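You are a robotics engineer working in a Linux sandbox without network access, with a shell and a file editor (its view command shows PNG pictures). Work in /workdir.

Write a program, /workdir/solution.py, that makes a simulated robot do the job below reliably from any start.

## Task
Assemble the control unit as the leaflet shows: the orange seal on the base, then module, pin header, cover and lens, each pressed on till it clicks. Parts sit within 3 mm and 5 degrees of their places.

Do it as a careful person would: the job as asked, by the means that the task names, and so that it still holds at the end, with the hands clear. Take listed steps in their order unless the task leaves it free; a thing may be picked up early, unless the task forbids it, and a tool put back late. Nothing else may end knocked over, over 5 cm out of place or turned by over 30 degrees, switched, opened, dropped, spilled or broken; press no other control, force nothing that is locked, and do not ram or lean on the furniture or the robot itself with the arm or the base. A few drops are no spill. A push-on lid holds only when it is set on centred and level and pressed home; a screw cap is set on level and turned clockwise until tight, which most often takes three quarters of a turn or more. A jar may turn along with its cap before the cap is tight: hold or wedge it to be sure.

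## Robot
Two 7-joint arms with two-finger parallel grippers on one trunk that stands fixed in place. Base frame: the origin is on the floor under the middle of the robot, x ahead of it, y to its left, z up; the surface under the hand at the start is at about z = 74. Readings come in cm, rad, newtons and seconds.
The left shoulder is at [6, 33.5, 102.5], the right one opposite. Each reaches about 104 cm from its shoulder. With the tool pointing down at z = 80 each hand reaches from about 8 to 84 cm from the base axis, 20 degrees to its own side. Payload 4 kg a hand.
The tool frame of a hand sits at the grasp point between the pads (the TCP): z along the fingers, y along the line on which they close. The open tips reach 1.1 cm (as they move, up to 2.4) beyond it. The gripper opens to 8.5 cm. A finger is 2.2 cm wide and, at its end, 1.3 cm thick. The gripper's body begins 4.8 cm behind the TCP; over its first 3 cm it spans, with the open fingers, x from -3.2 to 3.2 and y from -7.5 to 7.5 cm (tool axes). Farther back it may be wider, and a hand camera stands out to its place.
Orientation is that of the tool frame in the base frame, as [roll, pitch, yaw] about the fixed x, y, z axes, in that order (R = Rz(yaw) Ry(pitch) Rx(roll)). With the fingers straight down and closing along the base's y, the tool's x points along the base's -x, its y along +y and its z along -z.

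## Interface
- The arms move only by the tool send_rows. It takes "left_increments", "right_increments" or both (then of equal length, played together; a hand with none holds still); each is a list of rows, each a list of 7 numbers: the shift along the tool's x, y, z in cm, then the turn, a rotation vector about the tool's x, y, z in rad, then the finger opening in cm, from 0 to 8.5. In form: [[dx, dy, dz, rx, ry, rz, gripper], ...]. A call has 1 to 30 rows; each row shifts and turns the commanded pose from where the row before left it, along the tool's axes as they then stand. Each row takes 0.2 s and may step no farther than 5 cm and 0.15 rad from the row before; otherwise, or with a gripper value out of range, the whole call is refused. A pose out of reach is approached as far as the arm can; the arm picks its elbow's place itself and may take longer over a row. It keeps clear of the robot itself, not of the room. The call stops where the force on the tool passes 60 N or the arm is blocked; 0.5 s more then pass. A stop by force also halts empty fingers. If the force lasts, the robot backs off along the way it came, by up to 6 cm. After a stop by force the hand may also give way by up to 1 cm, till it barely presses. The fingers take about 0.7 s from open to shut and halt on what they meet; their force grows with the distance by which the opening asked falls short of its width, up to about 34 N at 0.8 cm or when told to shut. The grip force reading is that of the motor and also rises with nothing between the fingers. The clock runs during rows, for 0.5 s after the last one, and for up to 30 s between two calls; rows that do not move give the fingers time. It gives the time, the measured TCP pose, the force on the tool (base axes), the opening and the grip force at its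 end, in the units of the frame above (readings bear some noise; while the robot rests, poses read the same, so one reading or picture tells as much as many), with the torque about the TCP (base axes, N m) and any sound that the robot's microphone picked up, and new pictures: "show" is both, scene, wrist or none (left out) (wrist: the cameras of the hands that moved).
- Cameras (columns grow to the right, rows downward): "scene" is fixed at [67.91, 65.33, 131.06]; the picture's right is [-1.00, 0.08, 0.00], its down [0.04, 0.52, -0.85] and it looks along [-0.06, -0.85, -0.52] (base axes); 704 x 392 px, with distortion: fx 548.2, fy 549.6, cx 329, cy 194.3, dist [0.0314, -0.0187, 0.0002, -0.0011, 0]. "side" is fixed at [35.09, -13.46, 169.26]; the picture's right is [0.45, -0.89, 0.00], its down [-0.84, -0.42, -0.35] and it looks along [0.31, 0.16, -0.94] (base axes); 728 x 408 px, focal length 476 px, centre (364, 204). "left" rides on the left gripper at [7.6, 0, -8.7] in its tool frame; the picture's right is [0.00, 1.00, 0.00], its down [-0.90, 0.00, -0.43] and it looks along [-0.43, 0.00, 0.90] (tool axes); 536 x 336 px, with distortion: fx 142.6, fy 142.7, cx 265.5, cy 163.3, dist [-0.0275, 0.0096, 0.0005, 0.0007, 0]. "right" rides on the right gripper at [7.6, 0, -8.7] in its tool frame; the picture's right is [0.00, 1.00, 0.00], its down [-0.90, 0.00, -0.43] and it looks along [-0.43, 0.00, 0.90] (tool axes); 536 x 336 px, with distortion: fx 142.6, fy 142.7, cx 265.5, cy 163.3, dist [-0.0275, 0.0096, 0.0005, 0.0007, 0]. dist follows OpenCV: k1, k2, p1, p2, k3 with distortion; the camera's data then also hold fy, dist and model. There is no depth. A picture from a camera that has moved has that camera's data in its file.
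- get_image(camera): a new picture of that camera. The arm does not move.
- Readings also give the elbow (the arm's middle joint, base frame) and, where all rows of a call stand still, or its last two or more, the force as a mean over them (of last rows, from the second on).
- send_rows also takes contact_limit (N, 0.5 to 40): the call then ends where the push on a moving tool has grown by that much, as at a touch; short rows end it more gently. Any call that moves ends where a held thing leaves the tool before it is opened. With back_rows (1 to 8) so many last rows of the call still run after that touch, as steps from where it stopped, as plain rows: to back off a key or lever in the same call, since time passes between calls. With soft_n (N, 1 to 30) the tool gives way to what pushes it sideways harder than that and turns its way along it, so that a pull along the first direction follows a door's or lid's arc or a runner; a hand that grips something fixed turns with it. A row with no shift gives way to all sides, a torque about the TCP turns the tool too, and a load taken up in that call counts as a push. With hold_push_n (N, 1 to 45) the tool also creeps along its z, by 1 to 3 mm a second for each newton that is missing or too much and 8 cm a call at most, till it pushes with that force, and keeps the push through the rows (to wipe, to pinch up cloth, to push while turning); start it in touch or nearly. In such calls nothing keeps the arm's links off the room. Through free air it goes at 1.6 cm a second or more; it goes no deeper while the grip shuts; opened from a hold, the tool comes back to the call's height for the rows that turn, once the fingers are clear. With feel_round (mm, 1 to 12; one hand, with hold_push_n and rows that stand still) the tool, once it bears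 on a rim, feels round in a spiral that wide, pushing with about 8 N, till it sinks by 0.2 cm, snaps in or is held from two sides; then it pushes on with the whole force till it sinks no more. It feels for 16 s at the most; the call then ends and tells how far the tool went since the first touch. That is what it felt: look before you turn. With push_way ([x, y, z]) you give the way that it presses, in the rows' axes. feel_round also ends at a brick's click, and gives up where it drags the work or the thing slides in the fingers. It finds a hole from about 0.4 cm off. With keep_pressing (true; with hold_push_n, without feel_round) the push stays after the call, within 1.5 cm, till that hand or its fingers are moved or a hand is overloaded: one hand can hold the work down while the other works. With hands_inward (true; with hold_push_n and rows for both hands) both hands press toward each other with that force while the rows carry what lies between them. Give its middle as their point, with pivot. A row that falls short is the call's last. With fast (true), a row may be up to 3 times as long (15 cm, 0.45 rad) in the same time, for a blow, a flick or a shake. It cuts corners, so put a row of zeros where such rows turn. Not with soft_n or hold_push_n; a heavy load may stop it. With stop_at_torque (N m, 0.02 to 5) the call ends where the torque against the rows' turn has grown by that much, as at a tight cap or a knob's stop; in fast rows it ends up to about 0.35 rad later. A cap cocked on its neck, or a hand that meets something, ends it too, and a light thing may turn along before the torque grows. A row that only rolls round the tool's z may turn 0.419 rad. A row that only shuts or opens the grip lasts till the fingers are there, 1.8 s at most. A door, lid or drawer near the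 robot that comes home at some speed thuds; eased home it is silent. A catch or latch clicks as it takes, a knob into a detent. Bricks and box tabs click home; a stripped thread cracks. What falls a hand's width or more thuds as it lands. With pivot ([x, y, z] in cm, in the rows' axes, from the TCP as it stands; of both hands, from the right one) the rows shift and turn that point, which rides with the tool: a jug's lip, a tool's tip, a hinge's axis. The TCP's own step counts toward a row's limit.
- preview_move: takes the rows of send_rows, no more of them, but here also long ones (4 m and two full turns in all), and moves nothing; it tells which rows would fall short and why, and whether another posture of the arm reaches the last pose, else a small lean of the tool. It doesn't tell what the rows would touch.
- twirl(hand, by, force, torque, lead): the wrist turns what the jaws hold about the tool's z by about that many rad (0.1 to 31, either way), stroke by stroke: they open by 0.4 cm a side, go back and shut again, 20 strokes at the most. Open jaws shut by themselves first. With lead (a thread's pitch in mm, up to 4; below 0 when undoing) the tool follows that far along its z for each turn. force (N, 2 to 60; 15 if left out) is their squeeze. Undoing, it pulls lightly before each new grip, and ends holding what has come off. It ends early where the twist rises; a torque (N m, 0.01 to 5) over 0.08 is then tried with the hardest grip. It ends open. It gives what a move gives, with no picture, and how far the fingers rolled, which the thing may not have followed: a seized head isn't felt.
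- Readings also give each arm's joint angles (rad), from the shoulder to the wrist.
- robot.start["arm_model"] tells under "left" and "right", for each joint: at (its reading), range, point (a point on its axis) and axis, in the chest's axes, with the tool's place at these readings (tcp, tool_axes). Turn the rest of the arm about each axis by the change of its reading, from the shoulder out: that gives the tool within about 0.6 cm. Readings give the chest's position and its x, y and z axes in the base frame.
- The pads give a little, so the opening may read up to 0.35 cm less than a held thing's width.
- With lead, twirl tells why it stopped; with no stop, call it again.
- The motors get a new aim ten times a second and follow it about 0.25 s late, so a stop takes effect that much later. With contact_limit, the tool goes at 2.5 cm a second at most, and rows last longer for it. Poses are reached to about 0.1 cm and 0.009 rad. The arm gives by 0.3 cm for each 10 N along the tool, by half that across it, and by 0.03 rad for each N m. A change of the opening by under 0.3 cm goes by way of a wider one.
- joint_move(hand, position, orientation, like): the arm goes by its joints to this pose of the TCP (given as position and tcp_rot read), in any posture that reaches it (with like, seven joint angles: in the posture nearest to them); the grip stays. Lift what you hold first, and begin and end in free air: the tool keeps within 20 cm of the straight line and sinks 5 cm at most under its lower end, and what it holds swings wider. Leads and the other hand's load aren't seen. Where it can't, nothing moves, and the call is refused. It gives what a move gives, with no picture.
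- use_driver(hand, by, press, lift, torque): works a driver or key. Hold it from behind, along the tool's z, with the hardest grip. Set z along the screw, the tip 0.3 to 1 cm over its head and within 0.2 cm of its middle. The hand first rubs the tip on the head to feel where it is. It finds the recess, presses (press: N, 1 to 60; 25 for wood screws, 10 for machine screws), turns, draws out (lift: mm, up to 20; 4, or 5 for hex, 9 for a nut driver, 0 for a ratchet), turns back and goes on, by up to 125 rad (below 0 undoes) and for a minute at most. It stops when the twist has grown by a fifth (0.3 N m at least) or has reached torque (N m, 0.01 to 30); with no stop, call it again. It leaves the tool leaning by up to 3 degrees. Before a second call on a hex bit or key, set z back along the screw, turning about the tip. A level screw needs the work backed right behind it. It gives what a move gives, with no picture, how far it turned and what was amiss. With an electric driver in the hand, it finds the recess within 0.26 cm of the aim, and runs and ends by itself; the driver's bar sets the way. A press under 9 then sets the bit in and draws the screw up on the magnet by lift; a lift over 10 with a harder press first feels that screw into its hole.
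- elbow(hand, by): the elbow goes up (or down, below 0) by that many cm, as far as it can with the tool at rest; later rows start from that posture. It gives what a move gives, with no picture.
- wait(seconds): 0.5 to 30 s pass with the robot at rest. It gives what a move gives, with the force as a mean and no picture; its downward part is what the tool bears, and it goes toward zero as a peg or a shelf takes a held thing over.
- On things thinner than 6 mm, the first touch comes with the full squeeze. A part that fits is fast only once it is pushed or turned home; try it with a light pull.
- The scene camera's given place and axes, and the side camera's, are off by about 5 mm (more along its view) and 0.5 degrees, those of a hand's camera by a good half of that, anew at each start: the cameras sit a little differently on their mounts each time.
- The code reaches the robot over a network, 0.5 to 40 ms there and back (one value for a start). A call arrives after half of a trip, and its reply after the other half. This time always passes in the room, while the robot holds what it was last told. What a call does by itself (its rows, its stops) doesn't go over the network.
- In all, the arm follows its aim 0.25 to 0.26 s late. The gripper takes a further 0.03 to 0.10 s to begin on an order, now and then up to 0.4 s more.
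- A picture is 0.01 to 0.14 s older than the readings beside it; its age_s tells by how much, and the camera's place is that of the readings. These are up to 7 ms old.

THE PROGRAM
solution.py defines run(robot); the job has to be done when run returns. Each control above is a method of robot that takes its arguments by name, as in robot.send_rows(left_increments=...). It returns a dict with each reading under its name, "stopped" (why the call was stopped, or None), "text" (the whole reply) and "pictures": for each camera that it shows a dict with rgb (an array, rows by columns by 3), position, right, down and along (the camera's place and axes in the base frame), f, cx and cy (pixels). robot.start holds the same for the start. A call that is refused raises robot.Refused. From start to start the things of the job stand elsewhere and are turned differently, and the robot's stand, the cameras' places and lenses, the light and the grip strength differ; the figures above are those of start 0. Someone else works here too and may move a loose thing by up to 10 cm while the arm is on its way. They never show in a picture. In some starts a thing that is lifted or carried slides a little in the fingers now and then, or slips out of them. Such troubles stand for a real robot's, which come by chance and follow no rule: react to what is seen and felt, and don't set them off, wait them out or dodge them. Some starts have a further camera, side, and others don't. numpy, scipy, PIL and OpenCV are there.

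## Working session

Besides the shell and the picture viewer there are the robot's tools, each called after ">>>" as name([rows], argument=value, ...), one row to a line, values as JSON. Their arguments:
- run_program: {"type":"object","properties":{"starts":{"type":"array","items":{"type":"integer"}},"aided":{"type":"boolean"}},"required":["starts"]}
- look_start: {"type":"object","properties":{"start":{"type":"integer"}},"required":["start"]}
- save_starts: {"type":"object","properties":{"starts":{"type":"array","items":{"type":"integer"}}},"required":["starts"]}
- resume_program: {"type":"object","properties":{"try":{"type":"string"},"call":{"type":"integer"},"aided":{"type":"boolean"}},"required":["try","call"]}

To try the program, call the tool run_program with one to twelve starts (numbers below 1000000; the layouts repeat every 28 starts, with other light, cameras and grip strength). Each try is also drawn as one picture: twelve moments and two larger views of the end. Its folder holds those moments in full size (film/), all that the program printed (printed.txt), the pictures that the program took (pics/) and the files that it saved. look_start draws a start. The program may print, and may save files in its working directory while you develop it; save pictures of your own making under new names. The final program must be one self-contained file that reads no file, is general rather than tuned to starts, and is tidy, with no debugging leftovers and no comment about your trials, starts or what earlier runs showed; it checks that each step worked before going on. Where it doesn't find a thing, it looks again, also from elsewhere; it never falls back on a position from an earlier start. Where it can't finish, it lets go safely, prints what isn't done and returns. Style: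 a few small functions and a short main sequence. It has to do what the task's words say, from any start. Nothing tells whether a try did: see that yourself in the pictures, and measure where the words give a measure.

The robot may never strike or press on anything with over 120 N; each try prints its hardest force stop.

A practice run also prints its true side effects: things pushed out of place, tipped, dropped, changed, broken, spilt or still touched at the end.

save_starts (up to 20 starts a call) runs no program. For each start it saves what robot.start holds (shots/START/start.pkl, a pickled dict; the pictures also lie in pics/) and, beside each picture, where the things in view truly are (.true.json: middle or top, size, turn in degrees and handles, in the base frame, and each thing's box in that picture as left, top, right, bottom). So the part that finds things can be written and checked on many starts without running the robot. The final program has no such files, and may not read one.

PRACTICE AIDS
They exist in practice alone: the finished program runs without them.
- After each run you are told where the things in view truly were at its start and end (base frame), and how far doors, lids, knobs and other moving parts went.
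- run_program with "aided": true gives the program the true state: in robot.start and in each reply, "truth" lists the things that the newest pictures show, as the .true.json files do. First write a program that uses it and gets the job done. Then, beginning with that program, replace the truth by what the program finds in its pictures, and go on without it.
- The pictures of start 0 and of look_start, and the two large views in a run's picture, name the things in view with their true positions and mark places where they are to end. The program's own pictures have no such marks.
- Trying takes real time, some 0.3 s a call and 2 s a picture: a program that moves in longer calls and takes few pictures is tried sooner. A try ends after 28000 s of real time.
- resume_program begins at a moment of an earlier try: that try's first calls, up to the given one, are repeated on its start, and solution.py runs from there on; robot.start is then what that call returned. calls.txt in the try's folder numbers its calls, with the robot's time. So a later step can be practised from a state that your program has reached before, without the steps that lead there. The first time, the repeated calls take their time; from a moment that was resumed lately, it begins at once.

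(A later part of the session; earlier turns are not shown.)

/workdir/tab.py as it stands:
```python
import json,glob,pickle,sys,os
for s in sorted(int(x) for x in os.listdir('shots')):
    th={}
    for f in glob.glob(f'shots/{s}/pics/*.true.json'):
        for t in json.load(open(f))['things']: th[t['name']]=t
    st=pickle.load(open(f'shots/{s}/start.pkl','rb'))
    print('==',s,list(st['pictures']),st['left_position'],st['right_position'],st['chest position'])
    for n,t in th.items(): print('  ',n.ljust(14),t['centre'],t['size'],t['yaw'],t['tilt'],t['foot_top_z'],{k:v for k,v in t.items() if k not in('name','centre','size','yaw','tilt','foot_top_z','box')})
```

```bash
cd /workdir; python3 tab.py | tail -n +150 | cut -c1-110 | grep -v -e "stand" -e "rest " | sed 's/\[[0-9.]*, [0-9.]*, [0-9.]*\] \(-\?[0-9.]*\) \([0-9]*\) \[/\1 t\2 [/'; python3 - <<'E'
from PIL import Image
im=Image.open('shots/0/pics/000_scene.png').crop((0,60,260,392)).resize((1040,1328),Image.LANCZOS); im.save('/tmp/a.png')
E
```

```text
   signal lens    [57.5, -25.1, 74.8] 19.0 t0 [74.0, 75.7] {}
== 15 ['scene', 'right', 'left', 'side'] [48.27, 24.95, 98.92] [43.77, -14.1, 105.37] [0.0, 0.02, 102.48]
   housing base   [57.3, -5.2, 74.7] 135.0 t0 [74.0, 75.5] {}
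   frame seal     [48.6, 18.2, 74.2] -151.0 t0 [74.0, 74.4] {}
   driver module  [69.7, 19.8, 75.3] -13.0 t19 [73.6, 77.0] {}
   pin header     [60.2, 30.6, 75.8] -127.0 t0 [74.0, 77.5] {}
   housing cover  [60.5, 10.9, 75.5] -123.0 t0 [74.0, 77.0] {}
   signal lens    [57.3, -15.2, 74.8] 164.0 t0 [74.0, 75.7] {}
== 16 ['scene', 'right', 'left', 'side'] [49.25, 23.0, 105.05] [54.93, -30.26, 99.25] [0.01, -0.01, 102.46]
   housing base   [60.6, -2.6, 74.7] -179.0 t0 [74.0, 75.5] {}
   frame seal     [78.2, -7.2, 74.2] -34.0 t0 [74.0, 74.4] {}
   driver module  [53.9, 7.5, 74.8] 68.0 t8 [73.6, 76.1] {}
   pin header     [77.7, -17.8, 75.8] -86.0 t0 [74.0, 77.5] {}
   housing cover  [62.7, -12.8, 75.5] 162.0 t0 [74.0, 77.0] {}
   signal lens    [70.8, 0.8, 74.8] 112.0 t0 [74.0, 75.7] {}
== 17 ['scene', 'right', 'left', 'side'] [49.61, 22.15, 104.33] [47.94, -25.6, 108.0] [-0.02, 0.0, 102.48]
   housing base   [59.2, -11.7, 74.7] 46.0 t0 [74.0, 75.5] {}
   frame seal     [61.4, 35.3, 74.2] 44.0 t0 [74.0, 74.4] {}
   driver module  [74.7, 2.6, 74.8] -130.0 t8 [73.6, 76.1] {}
   pin header     [75.4, 19.0, 75.8] 118.0 t0 [74.0, 77.5] {}
   housing cover  [59.3, 2.1, 75.5] -69.0 t0 [74.0, 77.0] {}
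   signal lens    [44.4, 2.0, 74.8] 62.0 t0 [74.0, 75.7] {}
== 18 ['scene', 'right', 'left', 'side'] [48.72, 24.07, 102.5] [52.54, -13.8, 102.61] [0.01, -0.0, 102.47]
   housing base   [70.1, 2.5, 74.7] 1.0 t0 [74.0, 75.5] {}
   frame seal     [54.5, 6.8, 74.2] 84.0 t0 [74.0, 74.4] {}
   driver module  [61.5, 35.4, 74.8] 70.0 t8 [73.6, 76.1] {}
   pin header     [54.7, 38.2, 75.8] 0.0 t0 [74.0, 77.5] {}
   housing cover  [57.1, -6.8, 75.5] 142.0 t0 [74.0, 77.0] {}
   signal lens    [66.5, -19.9, 74.8] 163.0 t0 [74.0, 75.7] {}
== 19 ['scene', 'right', 'left', 'side'] [51.39, 35.93, 108.17] [43.67, -14.39, 106.67] [0.02, -0.0, 102.47]
   housing base   [66.2, 0.8, 74.7] 90.0 t0 [74.0, 75.5] {}
   frame seal     [61.0, 27.6, 75.0] -107.0 t9 [74.0, 75.9] {}
   driver module  [72.8, 25.1, 75.7] -105.0 t5 [74.5, 76.8] {}
   pin header     [72.1, 4.8, 75.8] -172.0 t0 [74.0, 77.5] {}
   housing cover  [55.0, 12.1, 75.5] -81.0 t0 [74.0, 77.0] {}
   signal lens    [75.4, 1.5, 74.8] -115.0 t0 [74.0, 75.7] {}
== 20 ['scene', 'right', 'left', 'side'] [50.68, 19.63, 99.27] [49.54, -22.38, 98.33] [0.0, 0.01, 102.48]
   housing base   [61.6, -2.6, 74.7] 168.0 t0 [74.0, 75.5] {}
   frame seal     [48.6, -4.7, 74.2] -104.0 t0 [74.0, 74.4] {}
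   driver module  [76.8, -7.1, 74.8] -76.0 t8 [73.6, 76.1] {}
   pin header     [54.7, 5.9, 75.8] 141.0 t0 [74.0, 77.5] {}
   housing cover  [60.7, -15.0, 75.5] -39.0 t0 [74.0, 77.0] {}
   signal lens    [58.9, -29.0, 74.8] -116.0 t0 [74.0, 75.7] {}
== 21 ['scene', 'right', 'left', 'side'] [52.57, 13.86, 100.34] [50.87, -26.93, 101.17] [-0.01, -0.0, 102.48]
   housing base   [53.3, -9.3, 74.7] -107.0 t0 [74.0, 75.5] {}
   frame seal     [58.8, 5.5, 74.2] 145.0 t0 [74.0, 74.4] {}
   driver module  [78.4, -3.9, 74.8] -114.0 t8 [73.6, 76.1] {}
   pin header     [67.8, 30.3, 75.8] -161.0 t0 [74.0, 77.5] {}
   housing cover  [66.3, -15.6, 75.5] -100.0 t0 [74.0, 77.0] {}
   signal lens    [70.0, 2.2, 74.8] 82.0 t0 [74.0, 75.7] {}
== 22 ['scene', 'right', 'left', 'side'] [53.24, 10.86, 102.3] [53.8, -32.21, 99.99] [-0.0, 0.01, 102.48]
   housing base   [63.5, 1.8, 74.7] 176.0 t0 [74.0, 75.5] {}
   frame seal     [62.5, 21.0, 74.7] 117.0 t7 [74.0, 75.5] {}
   driver module  [73.3, -11.5, 74.8] -74.0 t8 [73.6, 76.1] {}
   pin header     [78.6, 32.3, 75.8] 179.0 t0 [74.0, 77.5] {}
   housing cover  [67.4, -22.1, 75.5] 162.0 t0 [74.0, 77.0] {}
   signal lens    [68.4, -4.5, 74.8] 42.0 t0 [74.0, 75.7] {}
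== 23 ['scene', 'right', 'left', 'side'] [43.67, 14.42, 105.2] [46.34, -28.46, 108.7] [0.01, 0.01, 102.47]
   housing base   [66.9, -15.5, 74.7] 80.0 t0 [74.0, 75.5] {}
   frame seal     [77.8, 36.2, 74.2] -172.0 t0 [74.0, 74.4] {}
   driver module  [58.5, 11.4, 74.8] -178.0 t8 [73.6, 76.1] {}
   pin header     [82.8, -0.2, 75.8] -152.0 t0 [74.0, 77.5] {}
   housing cover  [61.7, 2.6, 75.5] 32.0 t0 [74.0, 77.0] {}
   signal lens    [75.4, -22.5, 74.8] 12.0 t0 [74.0, 75.7] {}
== 24 ['scene', 'right', 'left', 'side'] [43.79, 13.99, 106.16] [50.23, -20.78, 100.34] [0.0, 0.01, 102.48]
   housing base   [61.6, -21.9, 74.7] -86.0 t0 [74.0, 75.5] {}
   frame seal     [54.2, 2.2, 74.2] -43.0 t0 [74.0, 74.4] {}
   driver module  [47.7, 23.7, 75.2] 134.0 t24 [73.6, 76.8] {}
   pin header     [66.1, 15.9, 76.4] -87.0 t0 [74.6, 78.1] {}
   housing cover  [67.8, -0.9, 75.5] 33.0 t0 [74.0, 77.0] {}
   signal lens    [64.2, -10.6, 74.8] -60.0 t0 [74.0, 75.7] {}
== 25 ['scene', 'right', 'left', 'side'] [50.79, 19.33, 102.06] [52.62, -27.57, 99.4] [-0.01, -0.01, 102.48]
   housing base   [56.1, -8.8, 74.7] -84.0 t0 [74.0, 75.5] {}
   frame seal     [65.9, 11.5, 74.2] 87.0 t0 [74.0, 74.4] {}
   driver module  [62.6, 35.5, 74.8] -158.0 t8 [73.6, 76.1] {}
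   pin header     [58.3, 5.7, 75.8] -64.0 t0 [74.0, 77.5] {}
   housing cover  [63.8, -23.4, 75.5] 96.0 t0 [74.0, 77.0] {}
   signal lens    [74.6, 8.4, 74.8] -176.0 t0 [74.0, 75.7] {}
== 26 ['scene', 'right', 'left', 'side'] [37.31, 4.83, 104.83] [46.88, -27.54, 102.2] [-0.01, -0.0, 102.49]
   housing base   [73.5, -13.8, 74.7] 33.0 t0 [74.0, 75.5] {}
   frame seal     [65.8, 31.2, 74.2] 139.0 t0 [74.0, 74.4] {}
   driver module  [56.3, 1.4, 74.8] -131.0 t8 [73.6, 76.1] {}
   pin header     [82.0, 5.7, 75.8] 143.0 t0 [74.0, 77.5] {}
   housing cover  [64.0, -32.7, 75.5] -94.0 t0 [74.0, 77.0] {}
   signal lens    [75.9, -5.0, 74.8] -84.0 t0 [74.0, 75.7] {}
== 27 ['scene', 'right', 'left', 'side'] [53.33, 10.39, 100.26] [49.83, -38.06, 100.22] [-0.01, -0.0, 102.49]
   housing base   [47.0, -24.6, 74.7] 177.0 t0 [74.0, 75.5] {}
   frame seal     [48.0, 12.0, 75.0] 78.0 t10 [74.0, 75.9] {}
   driver module  [71.0, 22.4, 74.8] 53.0 t8 [73.6, 76.1] {}
   pin header     [60.6, -15.7, 75.8] 46.0 t0 [74.0, 77.5] {}
   housing cover  [44.8, -11.9, 75.5] 147.0 t0 [74.0, 77.0] {}
   signal lens    [66.6, -2.5, 74.8] 168.0 t0 [74.0, 75.7] {}
   control unit leaflet [90.8, -8.3, 87.3] -85.0 t0 [74.0, 100.5] {}
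```

View /tmp/a.png

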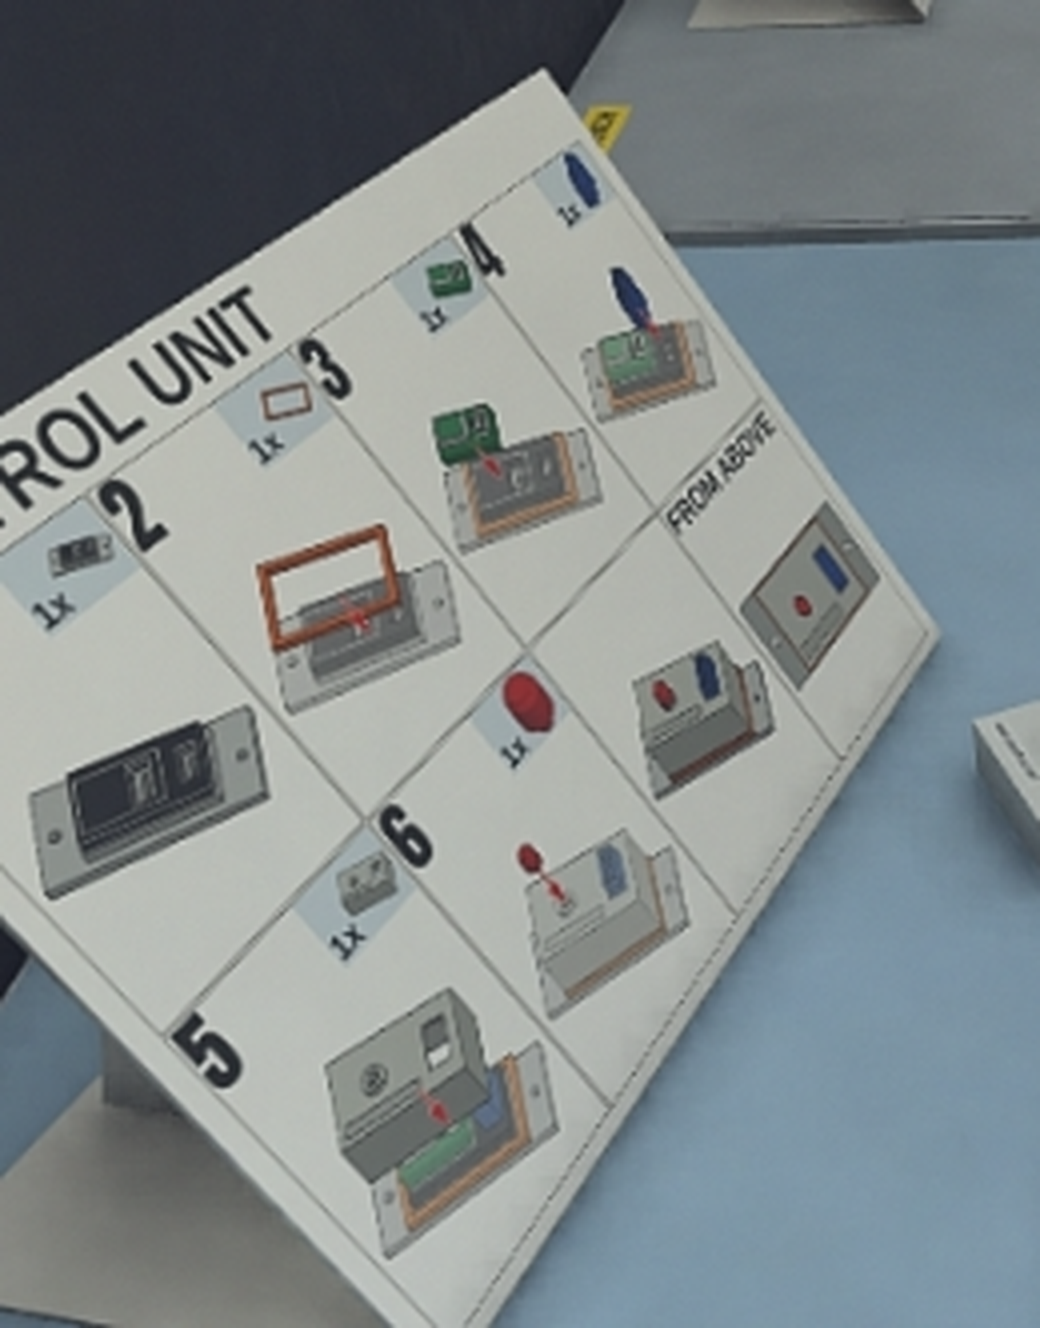

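```bash
cd /workdir; cat > mont.py <<'E'
import sys
from PIL import Image, ImageDraw
def mont(files,out,cols=2,scale=1.0,labels=None,crop=None):
    ims=[Image.open(f).convert('RGB') if isinstance(f,str) else Image.fromarray(f) for f in files]
    if crop: ims=[i.crop(crop) for i in ims]
    ims=[i.resize((int(i.width*scale),int(i.height*scale)),Image.LANCZOS) for i in ims]
    w=max(i.width for i in ims);h=max(i.height for i in ims)
    rows=(len(ims)+cols-1)//cols
    M=Image.new('RGB',(w*cols,h*rows))
    for k,i in enumerate(ims):
        if labels: ImageDraw.Draw(i).text((3,3),str(labels[k]),fill=(255,255,0))
        M.paste(i,((k%cols)*w,(k//cols)*h))
    M.save(out)
E
python3 -c "
from mont import *
mont([f'shots/{s}/pics/000_side.png' for s in range(1,13)],'/tmp/a.png',3,0.85,list(range(1,13)))
mont([f'shots/{s}/pics/000_scene.png' for s in range(1,13)],'/tmp/b.png',3,0.85,list(range(1,13)))
"
```

```text
(no output)
```

View /tmp/a.png

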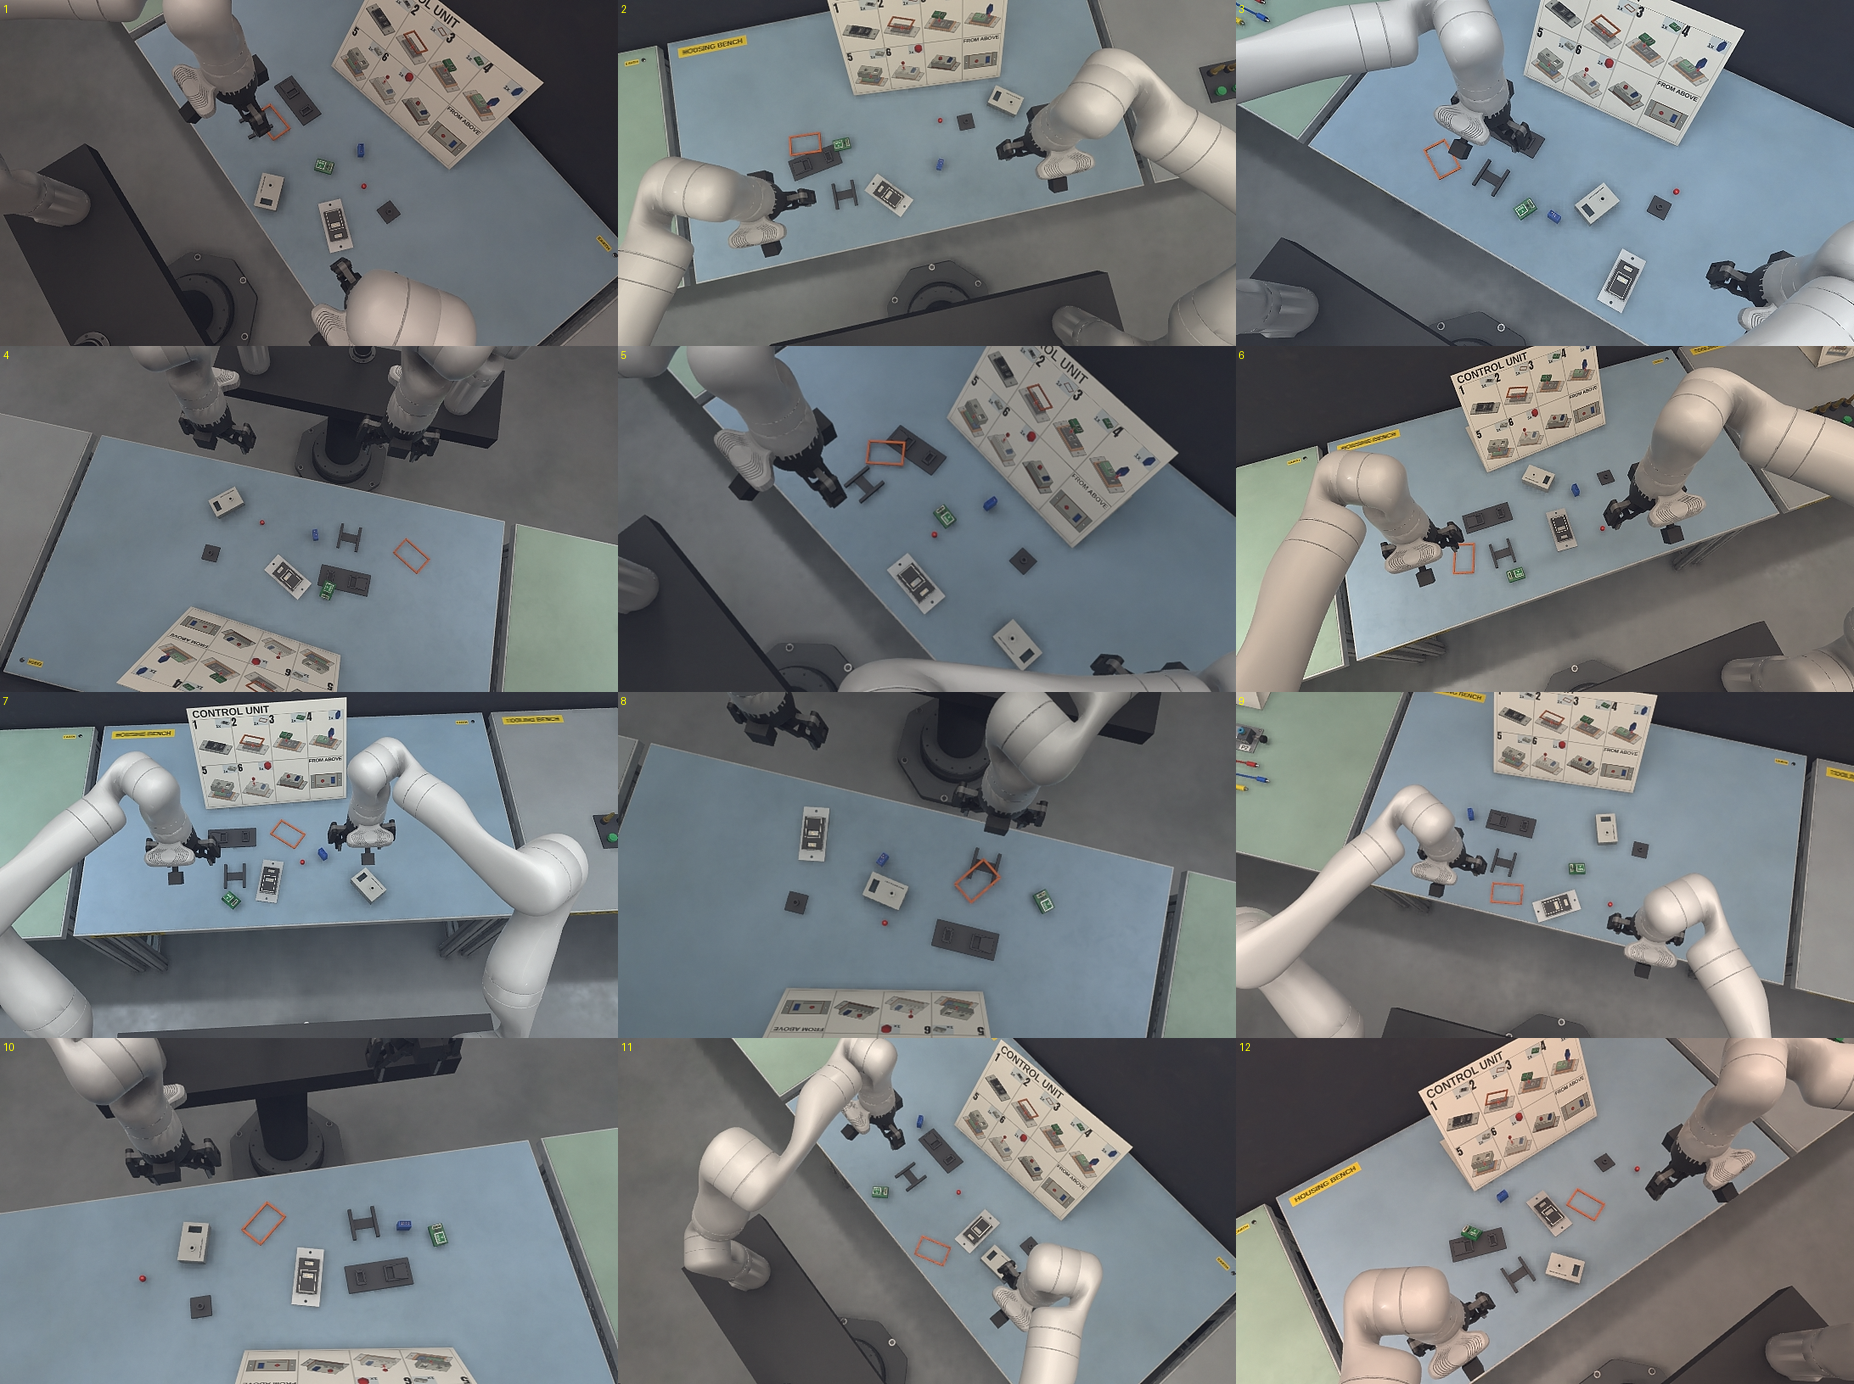

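View /tmp/b.png

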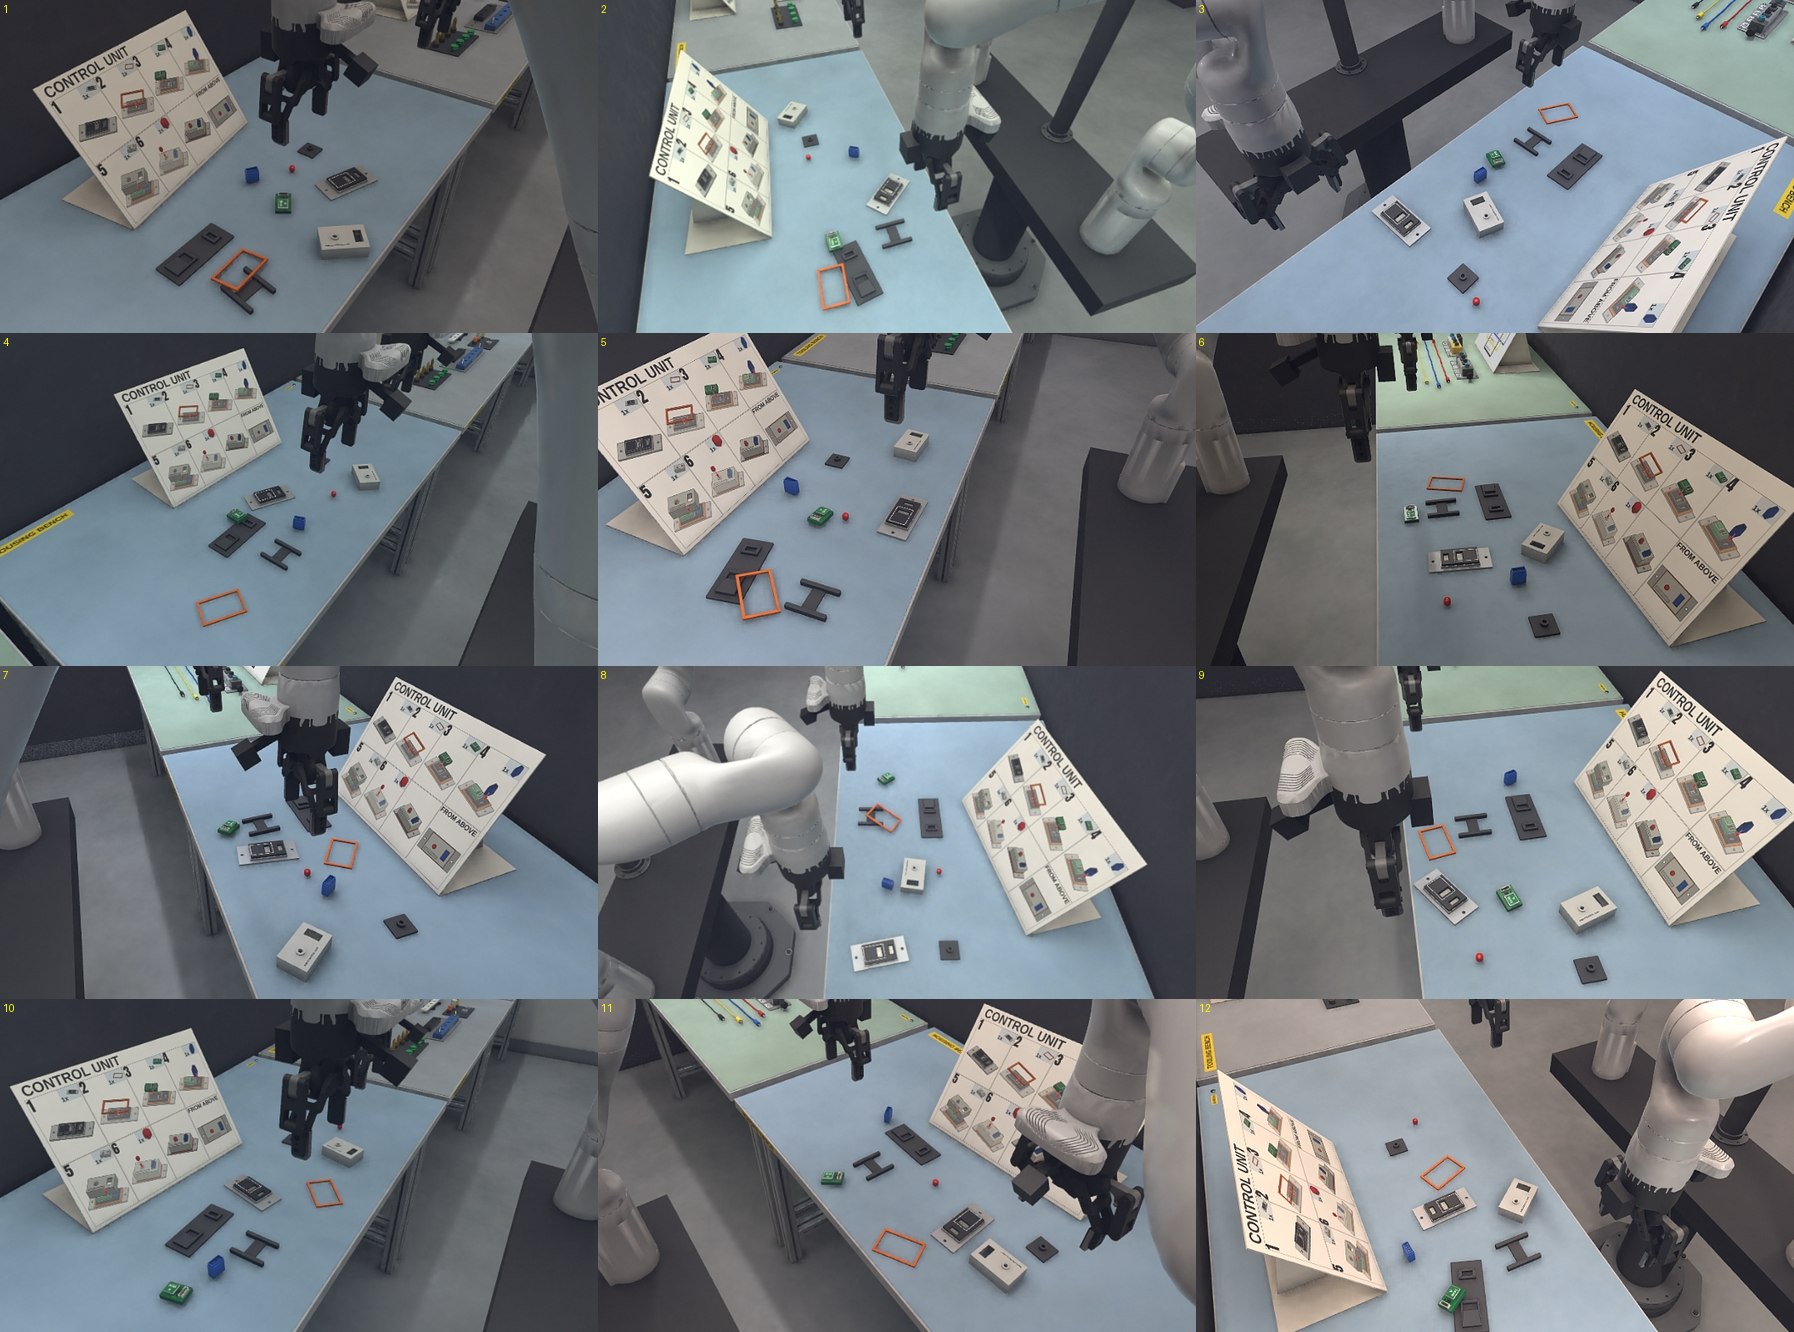

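```bash
mkdir -p /workdir/dev && cd /workdir && cat > dev/lib0.py <<'E'
import numpy as np, pickle, cv2, time, os
from scipy.spatial.transform import Rotation as Rot
np.set_printoptions(precision=3, suppress=True, linewidth=160)
def Rz(a): return Rot.from_euler('z',a).as_matrix()
DOWN=np.diag([-1.,1.,-1.])
def down(yaw): return Rz(yaw)@DOWN
class Arm:
    def __init__(s,robot,side):
        s.robot=robot;s.side=side;s.take(robot.start);s.grip=8.5 if s.opening>8.3 else s.opening
    def take(s,r):
        s.r=r
        s.p=np.array(r[s.side+'_position'],float);s.R=Rot.from_euler('xyz',r[s.side+'_tcp_rot']).as_matrix()
        s.f=np.array(r[s.side+'_ft_force']);s.opening=r[s.side+'_opening'];s.q=np.array(r[s.side+'_joint angles'])
        return r
    def send(s,rows,**k):
        k.setdefault('show','none')
        return s.take(s.robot.send_rows(**{s.side+'_increments':[[float(x) for x in r] for r in rows]},**k))
    def rows(s,p,R,step=4.,turn=.14,grip=None):
        if grip is not None: s.grip=grip
        rv=Rot.from_matrix(s.R.T@R).as_rotvec();d=np.array(p)-s.p
        n=int(max(1,np.ceil(np.linalg.norm(d)/step),np.ceil(np.linalg.norm(rv)/turn)))
        out=[];Rc=s.R
        for i in range(n):
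            out.append([*(Rc.T@d/n),*(rv/n),s.grip]);Rc=Rc@Rot.from_rotvec(rv/n).as_matrix()
        return out
    def move(s,p,R=None,step=4.,turn=.14,grip=None,**k):
        R=s.R if R is None else R
        rows=s.rows(p,R,step,turn,grip)
        while len(rows)>30:
            s.send(rows[:30],**{**k,'show':'none'});rows=rows[30:]
        r=s.send(rows,**k)
        return r
    def err(s,p,R): return s.p-p,np.degrees(Rot.from_matrix(s.R@R.T).as_rotvec())
def things(r):
    t=r.get('truth')
    if isinstance(t,dict): t=t.get('things',t)
    return {x['name']:x for x in t} if t else {}
E
cat > dev/e1.py <<'E'
def run(robot):
    print(os.getcwd(), os.listdir('.'))
    print(robot.start['truth'])
    print([m for m in dir(robot) if not m.startswith('_')])
    T=things(robot.start)
    A=Arm(robot,'right');L=Arm(robot,'left')
    L.move([40,42,105])
    shots=[]
    for name in ['housing base','driver module','housing cover','signal lens','frame seal','pin header']:
        c=np.array(T[name]['centre'])
        for yaw,h in [(0,8),(0,3.5),(-1.2,3.5),(1.2,3.5)]:
            R=down(yaw)
            p=np.array([c[0],c[1],T[name]['foot_top_z'][1]+h])+R[:,0]*(-3.0)
            if name=='housing cover' : p[2]+=0.5
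            t=time.time()
            A.move([*A.p[:2],max(A.p[2],84)])
            A.move([*p[:2],84],R)
            r=A.move(p,R)
            r2=robot.get_image(camera='right')
            print(name,yaw,h,A.err(p,R),r['stopped'],r['time_s'],A.q,time.time()-t)
            shots.append((name,r,r2))
    print(r['text']);print(r2.keys(),r2['text'])
    pickle.dump(shots,open('shots.pkl','wb'))
E
cat dev/lib0.py dev/e1.py > solution.py
```

```text
(no output)
```

>>> run_program(starts=[0], aided=true)

```text
start 0: the program ran to its end; ended at 103 s after 97 calls; force stops 0; side effects: none; picture: runs/003_start0/film.png
truly, at the start (base frame, cm): housing base middle [56.0, -11.0, 74.7], turned -93.0 degrees; frame seal middle [50.5, 2.8, 74.2], turned 130.0 degrees; driver module middle [65.2, 2.8, 74.8], turned 156.0 degrees; pin header middle [60.0, 15.6, 76.8], turned 126.0 degrees; housing cover middle [71.9, -7.7, 75.5], turned 113.0 degrees; signal lens middle [49.1, -7.5, 74.8], turned -137.0 degrees; seal rest middle [56.5, 13.0, 74.5], turned -90.0 degrees; header stand middle [68.5, 14.0, 74.6], turned -90.0 degrees; lens stand middle [69.5, -24.0, 74.6], turned -90.0 degrees
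truly, at the end (base frame, cm): housing base middle [56.0, -11.0, 74.7], turned -93.0 degrees; frame seal middle [50.5, 2.8, 74.2], turned 130.0 degrees; driver module middle [65.2, 2.8, 74.8], turned 156.0 degrees; pin header middle [60.0, 15.6, 76.8], turned 126.0 degrees; housing cover middle [71.9, -7.7, 75.5], turned 113.0 degrees; signal lens middle [49.1, -7.5, 74.8], turned -137.0 degrees; seal rest middle [56.5, 13.0, 74.5], turned -90.0 degrees; header stand middle [68.5, 14.0, 74.6], turned -90.0 degrees; control unit leaflet middle [93.4, -3.1, 87.3], turned -107.0 degrees; lens stand middle [69.5, -24.0, 74.6], turned -90.0 degrees
178  1.34  -1.478  1.627  1.339  1.47   0.52 ] 5.335741281509399
signal lens 1.2 3.5 (array([ 0.083, -0.036,  0.06 ]), array([-0.033, -0.085, -0.081])) None 69.0 [-0.04   1.484 -1.656  1.522  1.489  1.662  2.852] 6.889232397079468
frame seal 0 8 (array([-0.04, -0.06,  0.08]), array([ 0.206, -0.229,  0.034])) None 73.0 [ 0.15   1.393 -1.581  1.206  1.41   1.641  1.78 ] 4.648436546325684
frame seal 0 3.5 (array([-0.06, -0.08,  0.07]), array([-0.321,  0.286,  0.092])) None 75.3 [ 0.148  1.454 -1.536  1.223  1.445  1.585  1.773] 3.882082939147949
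frame seal -1.2 3.5 (array([-0.027,  0.066,  0.03 ]), array([-0.119, -0.01 ,  0.081])) None 79.6 [ 0.075  1.398 -1.466  1.372  1.381  1.504  0.511] 5.43088960647583
frame seal 1.2 3.5 (array([-0.017, -0.076,  0.13 ]), array([-0.193, -0.023, -0.138])) None 85.5 [ 0.211  1.496 -1.613  1.215  1.515  1.639  2.909] 6.470247268676758
pin header 0 8 (array([-1.64, -1.54, -2.43]), array([ 0.253, -0.614,  8.572])) None 89.7 [ 0.688  1.412 -1.482  0.073  1.475  1.712  2.531] 6.3110973834991455
pin header 0 3.5 (array([-1.48, -1.38,  1.77]), array([ 0.36 , -0.668,  6.739])) None 92.3 [ 0.712  1.419 -1.477  0.019  1.477  1.707  2.527] 3.354691505432129
pin header -1.2 3.5 (array([-0.087,  0.086, -0.08 ]), array([0.138, 0.275, 0.368])) None 96.3 [ 0.572  1.422 -1.433  0.314  1.389  1.67   1.061] 5.011404991149902
pin header 1.2 3.5 (array([-0.327, -3.236,  1.47 ]), array([  0.741,  -0.182, -72.453])) None 102.5 [ 0.733  1.426 -1.778  0.019  1.777  1.709  2.325] 8.102954864501953
time_s: 102.5
left_position: [39.91, 42.05, 105.11]
left_tcp_rot: [3.141, 0.0, 3.141]
left_ft_force: [0.0, 0.0, -1.2]
left_torque: [0.03, 0.02, 0.01]
left_opening: 8.52
left_gripper_force: 0.1
left_joint angles: [-1.225, 0.316, -1.251, 1.696, 0.307, 1.353, 3.063]
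left_elbow: [9.29, 44.64, 142.78]
right_position: [60.76, 15.16, 83.57]
right_tcp_rot: [3.133, 0.009, 3.077]
right_ft_force: [0.1, 0.2, 0.2]
right_torque: [-0.02, 0.01, 0.0]
right_opening: 8.52
right_gripper_force: 0.1
right_joint angles: [0.733, 1.426, -1.778, 0.019, 1.777, 1.709, 2.325]
right_elbow: [37.71, -6.27, 109.19]
right hand out of reach, approached as far as the arm can: row 3 (row 3: joint 4 at its end (1 is at the shoulder); short by 0.4 cm and 0.07 rad)
right joints allow a turn about the tool's z of: [5.236, -0.698]
chest position: [0.02, -0.01, 102.48]
chest axes: [[1.0, 0.0, 0.0], [0.0, 1.0, 0.0], [0.0, 0.0, 1.0]]
dict_keys(['stopped', 'text', 'taken', 'truth', 'pictures']) taken
```

```bash
cd /workdir; ls runs/003_start0 runs/003_start0/* | head -60; head -c 5000 runs/003_start0/printed.txt; head -20 runs/003_start0/calls.txt
```

```text
runs/003_start0/calls.txt
runs/003_start0/film.png
runs/003_start0/printed.txt
runs/003_start0/shots.pkl
runs/003_start0/solution.py

runs/003_start0:
calls.txt
film
film.png
pics
printed.txt
shots.pkl
solution.py

runs/003_start0/film:
00_0s.png
01_12s.png
02_18s.png
03_30s.png
04_41s.png
05_53s.png
06_58s.png
07_68s.png
08_80s.png
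09_90s.png
10_95s.png
11_103s.png

runs/003_start0/pics:
000_left.json
000_left.png
000_right.json
000_right.png
000_scene.json
000_scene.png
000_side.json
000_side.png
006_right.json
006_right.png
010_right.json
010_right.png
015_right.json
015_right.png
020_right.json
020_right.png
025_right.json
025_right.png
029_right.json
029_right.png
034_right.json
034_right.png
039_right.json
039_right.png
044_right.json
044_right.png
048_right.json
048_right.png
053_right.json
053_right.png
/workdir/runs/003_start0 ['.link', 'solution.py', 'printed.txt', 'pics']
[{'name': 'housing base', 'centre': [56.0, -11.0, 74.7], 'size': [12.4, 5.9, 1.5], 'yaw': -93.0, 'tilt': 0, 'foot_top_z': [74.0, 75.5]}, {'name': 'frame seal', 'centre': [50.5, 2.8, 74.2], 'size': [8.8, 5.8, 0.4], 'yaw': 130.0, 'tilt': 0, 'foot_top_z': [74.0, 74.4]}, {'name': 'driver module', 'centre': [65.2, 2.8, 74.8], 'size': [4.6, 3.2, 1.8], 'yaw': 156.0, 'tilt': 8, 'foot_top_z': [73.6, 76.1]}, {'name': 'pin header', 'centre': [60.0, 15.6, 76.8], 'size': [1.4, 2.8, 3.6], 'yaw': 126.0, 'tilt': 0, 'foot_top_z': [75.0, 78.6]}, {'name': 'housing cover', 'centre': [71.9, -7.7, 75.5], 'size': [8.5, 5.5, 3.0], 'yaw': 113.0, 'tilt': 0, 'foot_top_z': [74.0, 77.0]}, {'name': 'signal lens', 'centre': [49.1, -7.5, 74.8], 'size': [1.3, 1.3, 1.7], 'yaw': -137.0, 'tilt': 0, 'foot_top_z': [74.0, 75.7]}, {'name': 'seal rest', 'centre': [56.5, 13.0, 74.5], 'size': [6.0, 7.2, 1.0], 'yaw': -90.0, 'tilt': 0, 'foot_top_z': [74.0, 75.0]}, {'name': 'header stand', 'centre': [68.5, 14.0, 74.6], 'size': [14.0, 6.0, 1.2], 'yaw': -90.0, 'tilt': 0, 'foot_top_z': [74.0, 75.2]}, {'name': 'lens stand', 'centre': [69.5, -24.0, 74.6], 'size': [4.4, 4.4, 1.3], 'yaw': -90.0, 'tilt': 0, 'foot_top_z': [74.0, 75.3]}]
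['Refused', 'start']
housing base 0 8 (array([ 0.05, -0.07,  0.11]), array([-0.023, -0.115, -0.091])) None 6.1 [-0.075  1.079 -1.061  1.286  0.929  1.286  2.154] 4.680043458938599
housing base 0 3.5 (array([-0.02, -0.01,  0.  ]), array([-0.023,  0.   , -0.034])) None 8.6 [-0.065  1.133 -1.012  1.323  0.969  1.203  2.126] 3.4130423069000244
housing base -1.2 3.5 (array([ 0.053,  0.046, -0.11 ]), array([-0.033,  0.085,  0.253])) None 12.9 [-0.052  0.997 -0.789  1.442  0.77   1.028  1.031] 5.046018600463867
housing base 1.2 3.5 (array([-0.037, -0.196,  1.78 ]), array([ 0.179, -0.17 , -1.169])) None 19.0 [-0.084  1.52  -1.751  1.342  1.562  1.754  3.058] 6.594343662261963
driver module 0 8 (array([-0.04,  0.11,  0.05]), array([0.091, 0.   , 0.091])) None 24.4 [ 0.435  1.417 -1.606  0.244  1.566  1.728  2.463] 6.174692630767822
driver module 0 3.5 (array([0.02, 0.05, 0.09]), array([0.034, 0.   , 0.091])) None 26.8 [ 0.393  1.485 -1.646  0.344  1.611  1.676  2.405] 3.3315916061401367
driver module -1.2 3.5 (array([0.003, 0.056, 0.03 ]), array([ 0.127,  0.147, -0.263])) None 30.9 [ 0.236  1.494 -1.658  0.66   1.588  1.686  1.038] 5.3212409019470215
driver module 1.2 3.5 (array([-0.167, -1.186,  4.07 ]), array([  0.153,  -0.495, -25.865])) None 36.0 [ 0.389  1.443 -1.717  0.438  1.655  1.74   3.061] 6.686863660812378
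housing cover 0 8 (array([-1.02,  0.83, -1.29]), array([ 0.394, -0.503,  3.703])) None 40.6 [ 0.375  1.415 -1.674  0.019  1.667  1.717  2.81 ] 5.6123573780059814
housing cover 0 3.5 (array([-0.36,  0.09,  1.04]), array([ 0.322, -0.629,  0.322])) None 43.9 [ 0.349  1.447 -1.66   0.049  1.653  1.688  2.747] 4.249016284942627
housing cover -1.2 3.5 (array([-0.047,  0.006, -0.15 ]), array([-0.254, -0.136,  0.253])) None 48.3 [ 0.141  1.485 -1.719  0.48   1.667  1.716  1.326] 5.71597146987915
housing cover 1.2 3.5 (array([-0.227, -1.676,  2.88 ]), array([  0.283,  -0.298, -40.646])) None 52.9 [ 0.272  1.435 -1.723  0.286  1.677  1.737  3.072] 5.993546009063721
signal lens 0 8 (array([-0.07,  0.05,  0.01]), array([0.091, 0.115, 0.034])) None 56.5 [-0.101  1.356 -1.614  1.48   1.358  1.632  1.751] 4.581473112106323
signal lens 0 3.5 (array([ 0.14, -0.11,  0.  ]), array([-0.091, -0.229, -0.034])) None 58.8 [-0.106  1.426 -1.574  1.513  1.429  1.585  1.733] 4.000691890716553
signal lens -1.2 3.5 (array([-0.087, -0.014, -0.03 ]), array([-0.031,  0.394,  0.253])) None 63.1 [-0.178  1.34  -1.478  1.627  1.339  1.47   0.52 ] 5.335741281509399
signal lens 1.2 3.5 (array([ 0.083, -0.036,  0.06 ]), array([-0.033, -0.085, -0.081])) None 69.0 [-0.04   1.484 -1.656  1.522  1.489  1.662  2.852] 6.889232397079468
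frame seal 0 8 (array([-0.04, -0.06,  0.08]), array([ 0.206, -0.229,  0.034])) None 73.0 [ 0.15   1.393 -1.581  1.206  1.41   1.641  1.78 ] 4.648436546325684
frame seal 0 3.5 (array([-0.06, -0.08,  0.07]), array([-0.321,  0.286,  0.092])) None 75.3 [ 0.148  1.454 -1.536  1.223  1.445  1.585  1.773] 3.882082939147949
frame seal -1.2 3.5 (array([-0.027,  0.066,  0.03 ]), array([-0.119, -0.01 ,  0.081])) None 79.6 [ 0.075  1.398 -1.466  1.372  1.381  1.504  0.511] 5.43088960647583
frame seal 1.2 3.5 (array([-0.017, -0.076,  0.13 ]), array([-0.193, -0.023, -0.138])) None 85.5 [ 0.211  1.496 -1.613  1.215  1.515  1.639  2.909] 6.470247268676758
pin header 0 8 (array([-1.64, -1.54, -2.43]), array([ 0.253, -0.614,  8.572])) None 89.7 [ 0.688  1.412 -1.482  0.073  1.475  1.712  2.531] 6.3110973834991455
pin header 0 3.5 (array([-1.48, -1.38,  1.77]), array([ 0.36 , -0.668,  6.739])) None 92.3 [ 0.712  1.419 -1.477  0.019  1.477  1.707  2.527] 3.354691505432129
pin header -1.2 3.5 (array([-0.087,  0.086, -0.08 ]), array([0.138, 0.275, 0.368])) None 96.3 [ 0.572  1.422 -1.41 2.5 s send_rows
2 3.1 s send_rows
3 5.4 s send_rows
4 6.1 s send_rows
5 6.1 s get_image
6 6.8 s send_rows
7 7.5 s send_rows
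8 8.6 s send_rows
9 8.6 s get_image
10 9.5 s send_rows
11 12.0 s send_rows
12 12.9 s send_rows
13 12.9 s get_image
14 13.8 s send_rows
15 18.1 s send_rows
16 19.0 s send_rows
17 19.0 s get_image
18 19.9 s send_rows
19 23.0 s send_rows
20 24.4 s send_rows
```

```bash
cd /workdir; python3 -c "
from mont import *
import pickle
S=pickle.load(open('runs/003_start0/shots.pkl','rb'))
im=[s[2]['pictures']['right']['rgb'] for s in S]
mont([im[i] for i in (1,2,3,5,6,4)],'/tmp/a.png',3,2.4,crop=(138,50,398,260))
mont([im[i] for i in (9,10,13,14,17,22)],'/tmp/b.png',3,2.4,crop=(138,50,398,260))
Image.fromarray(im[1]).resize((1072,672),Image.LANCZOS).save('/tmp/c.png')
"
```

```text
(no output)
```

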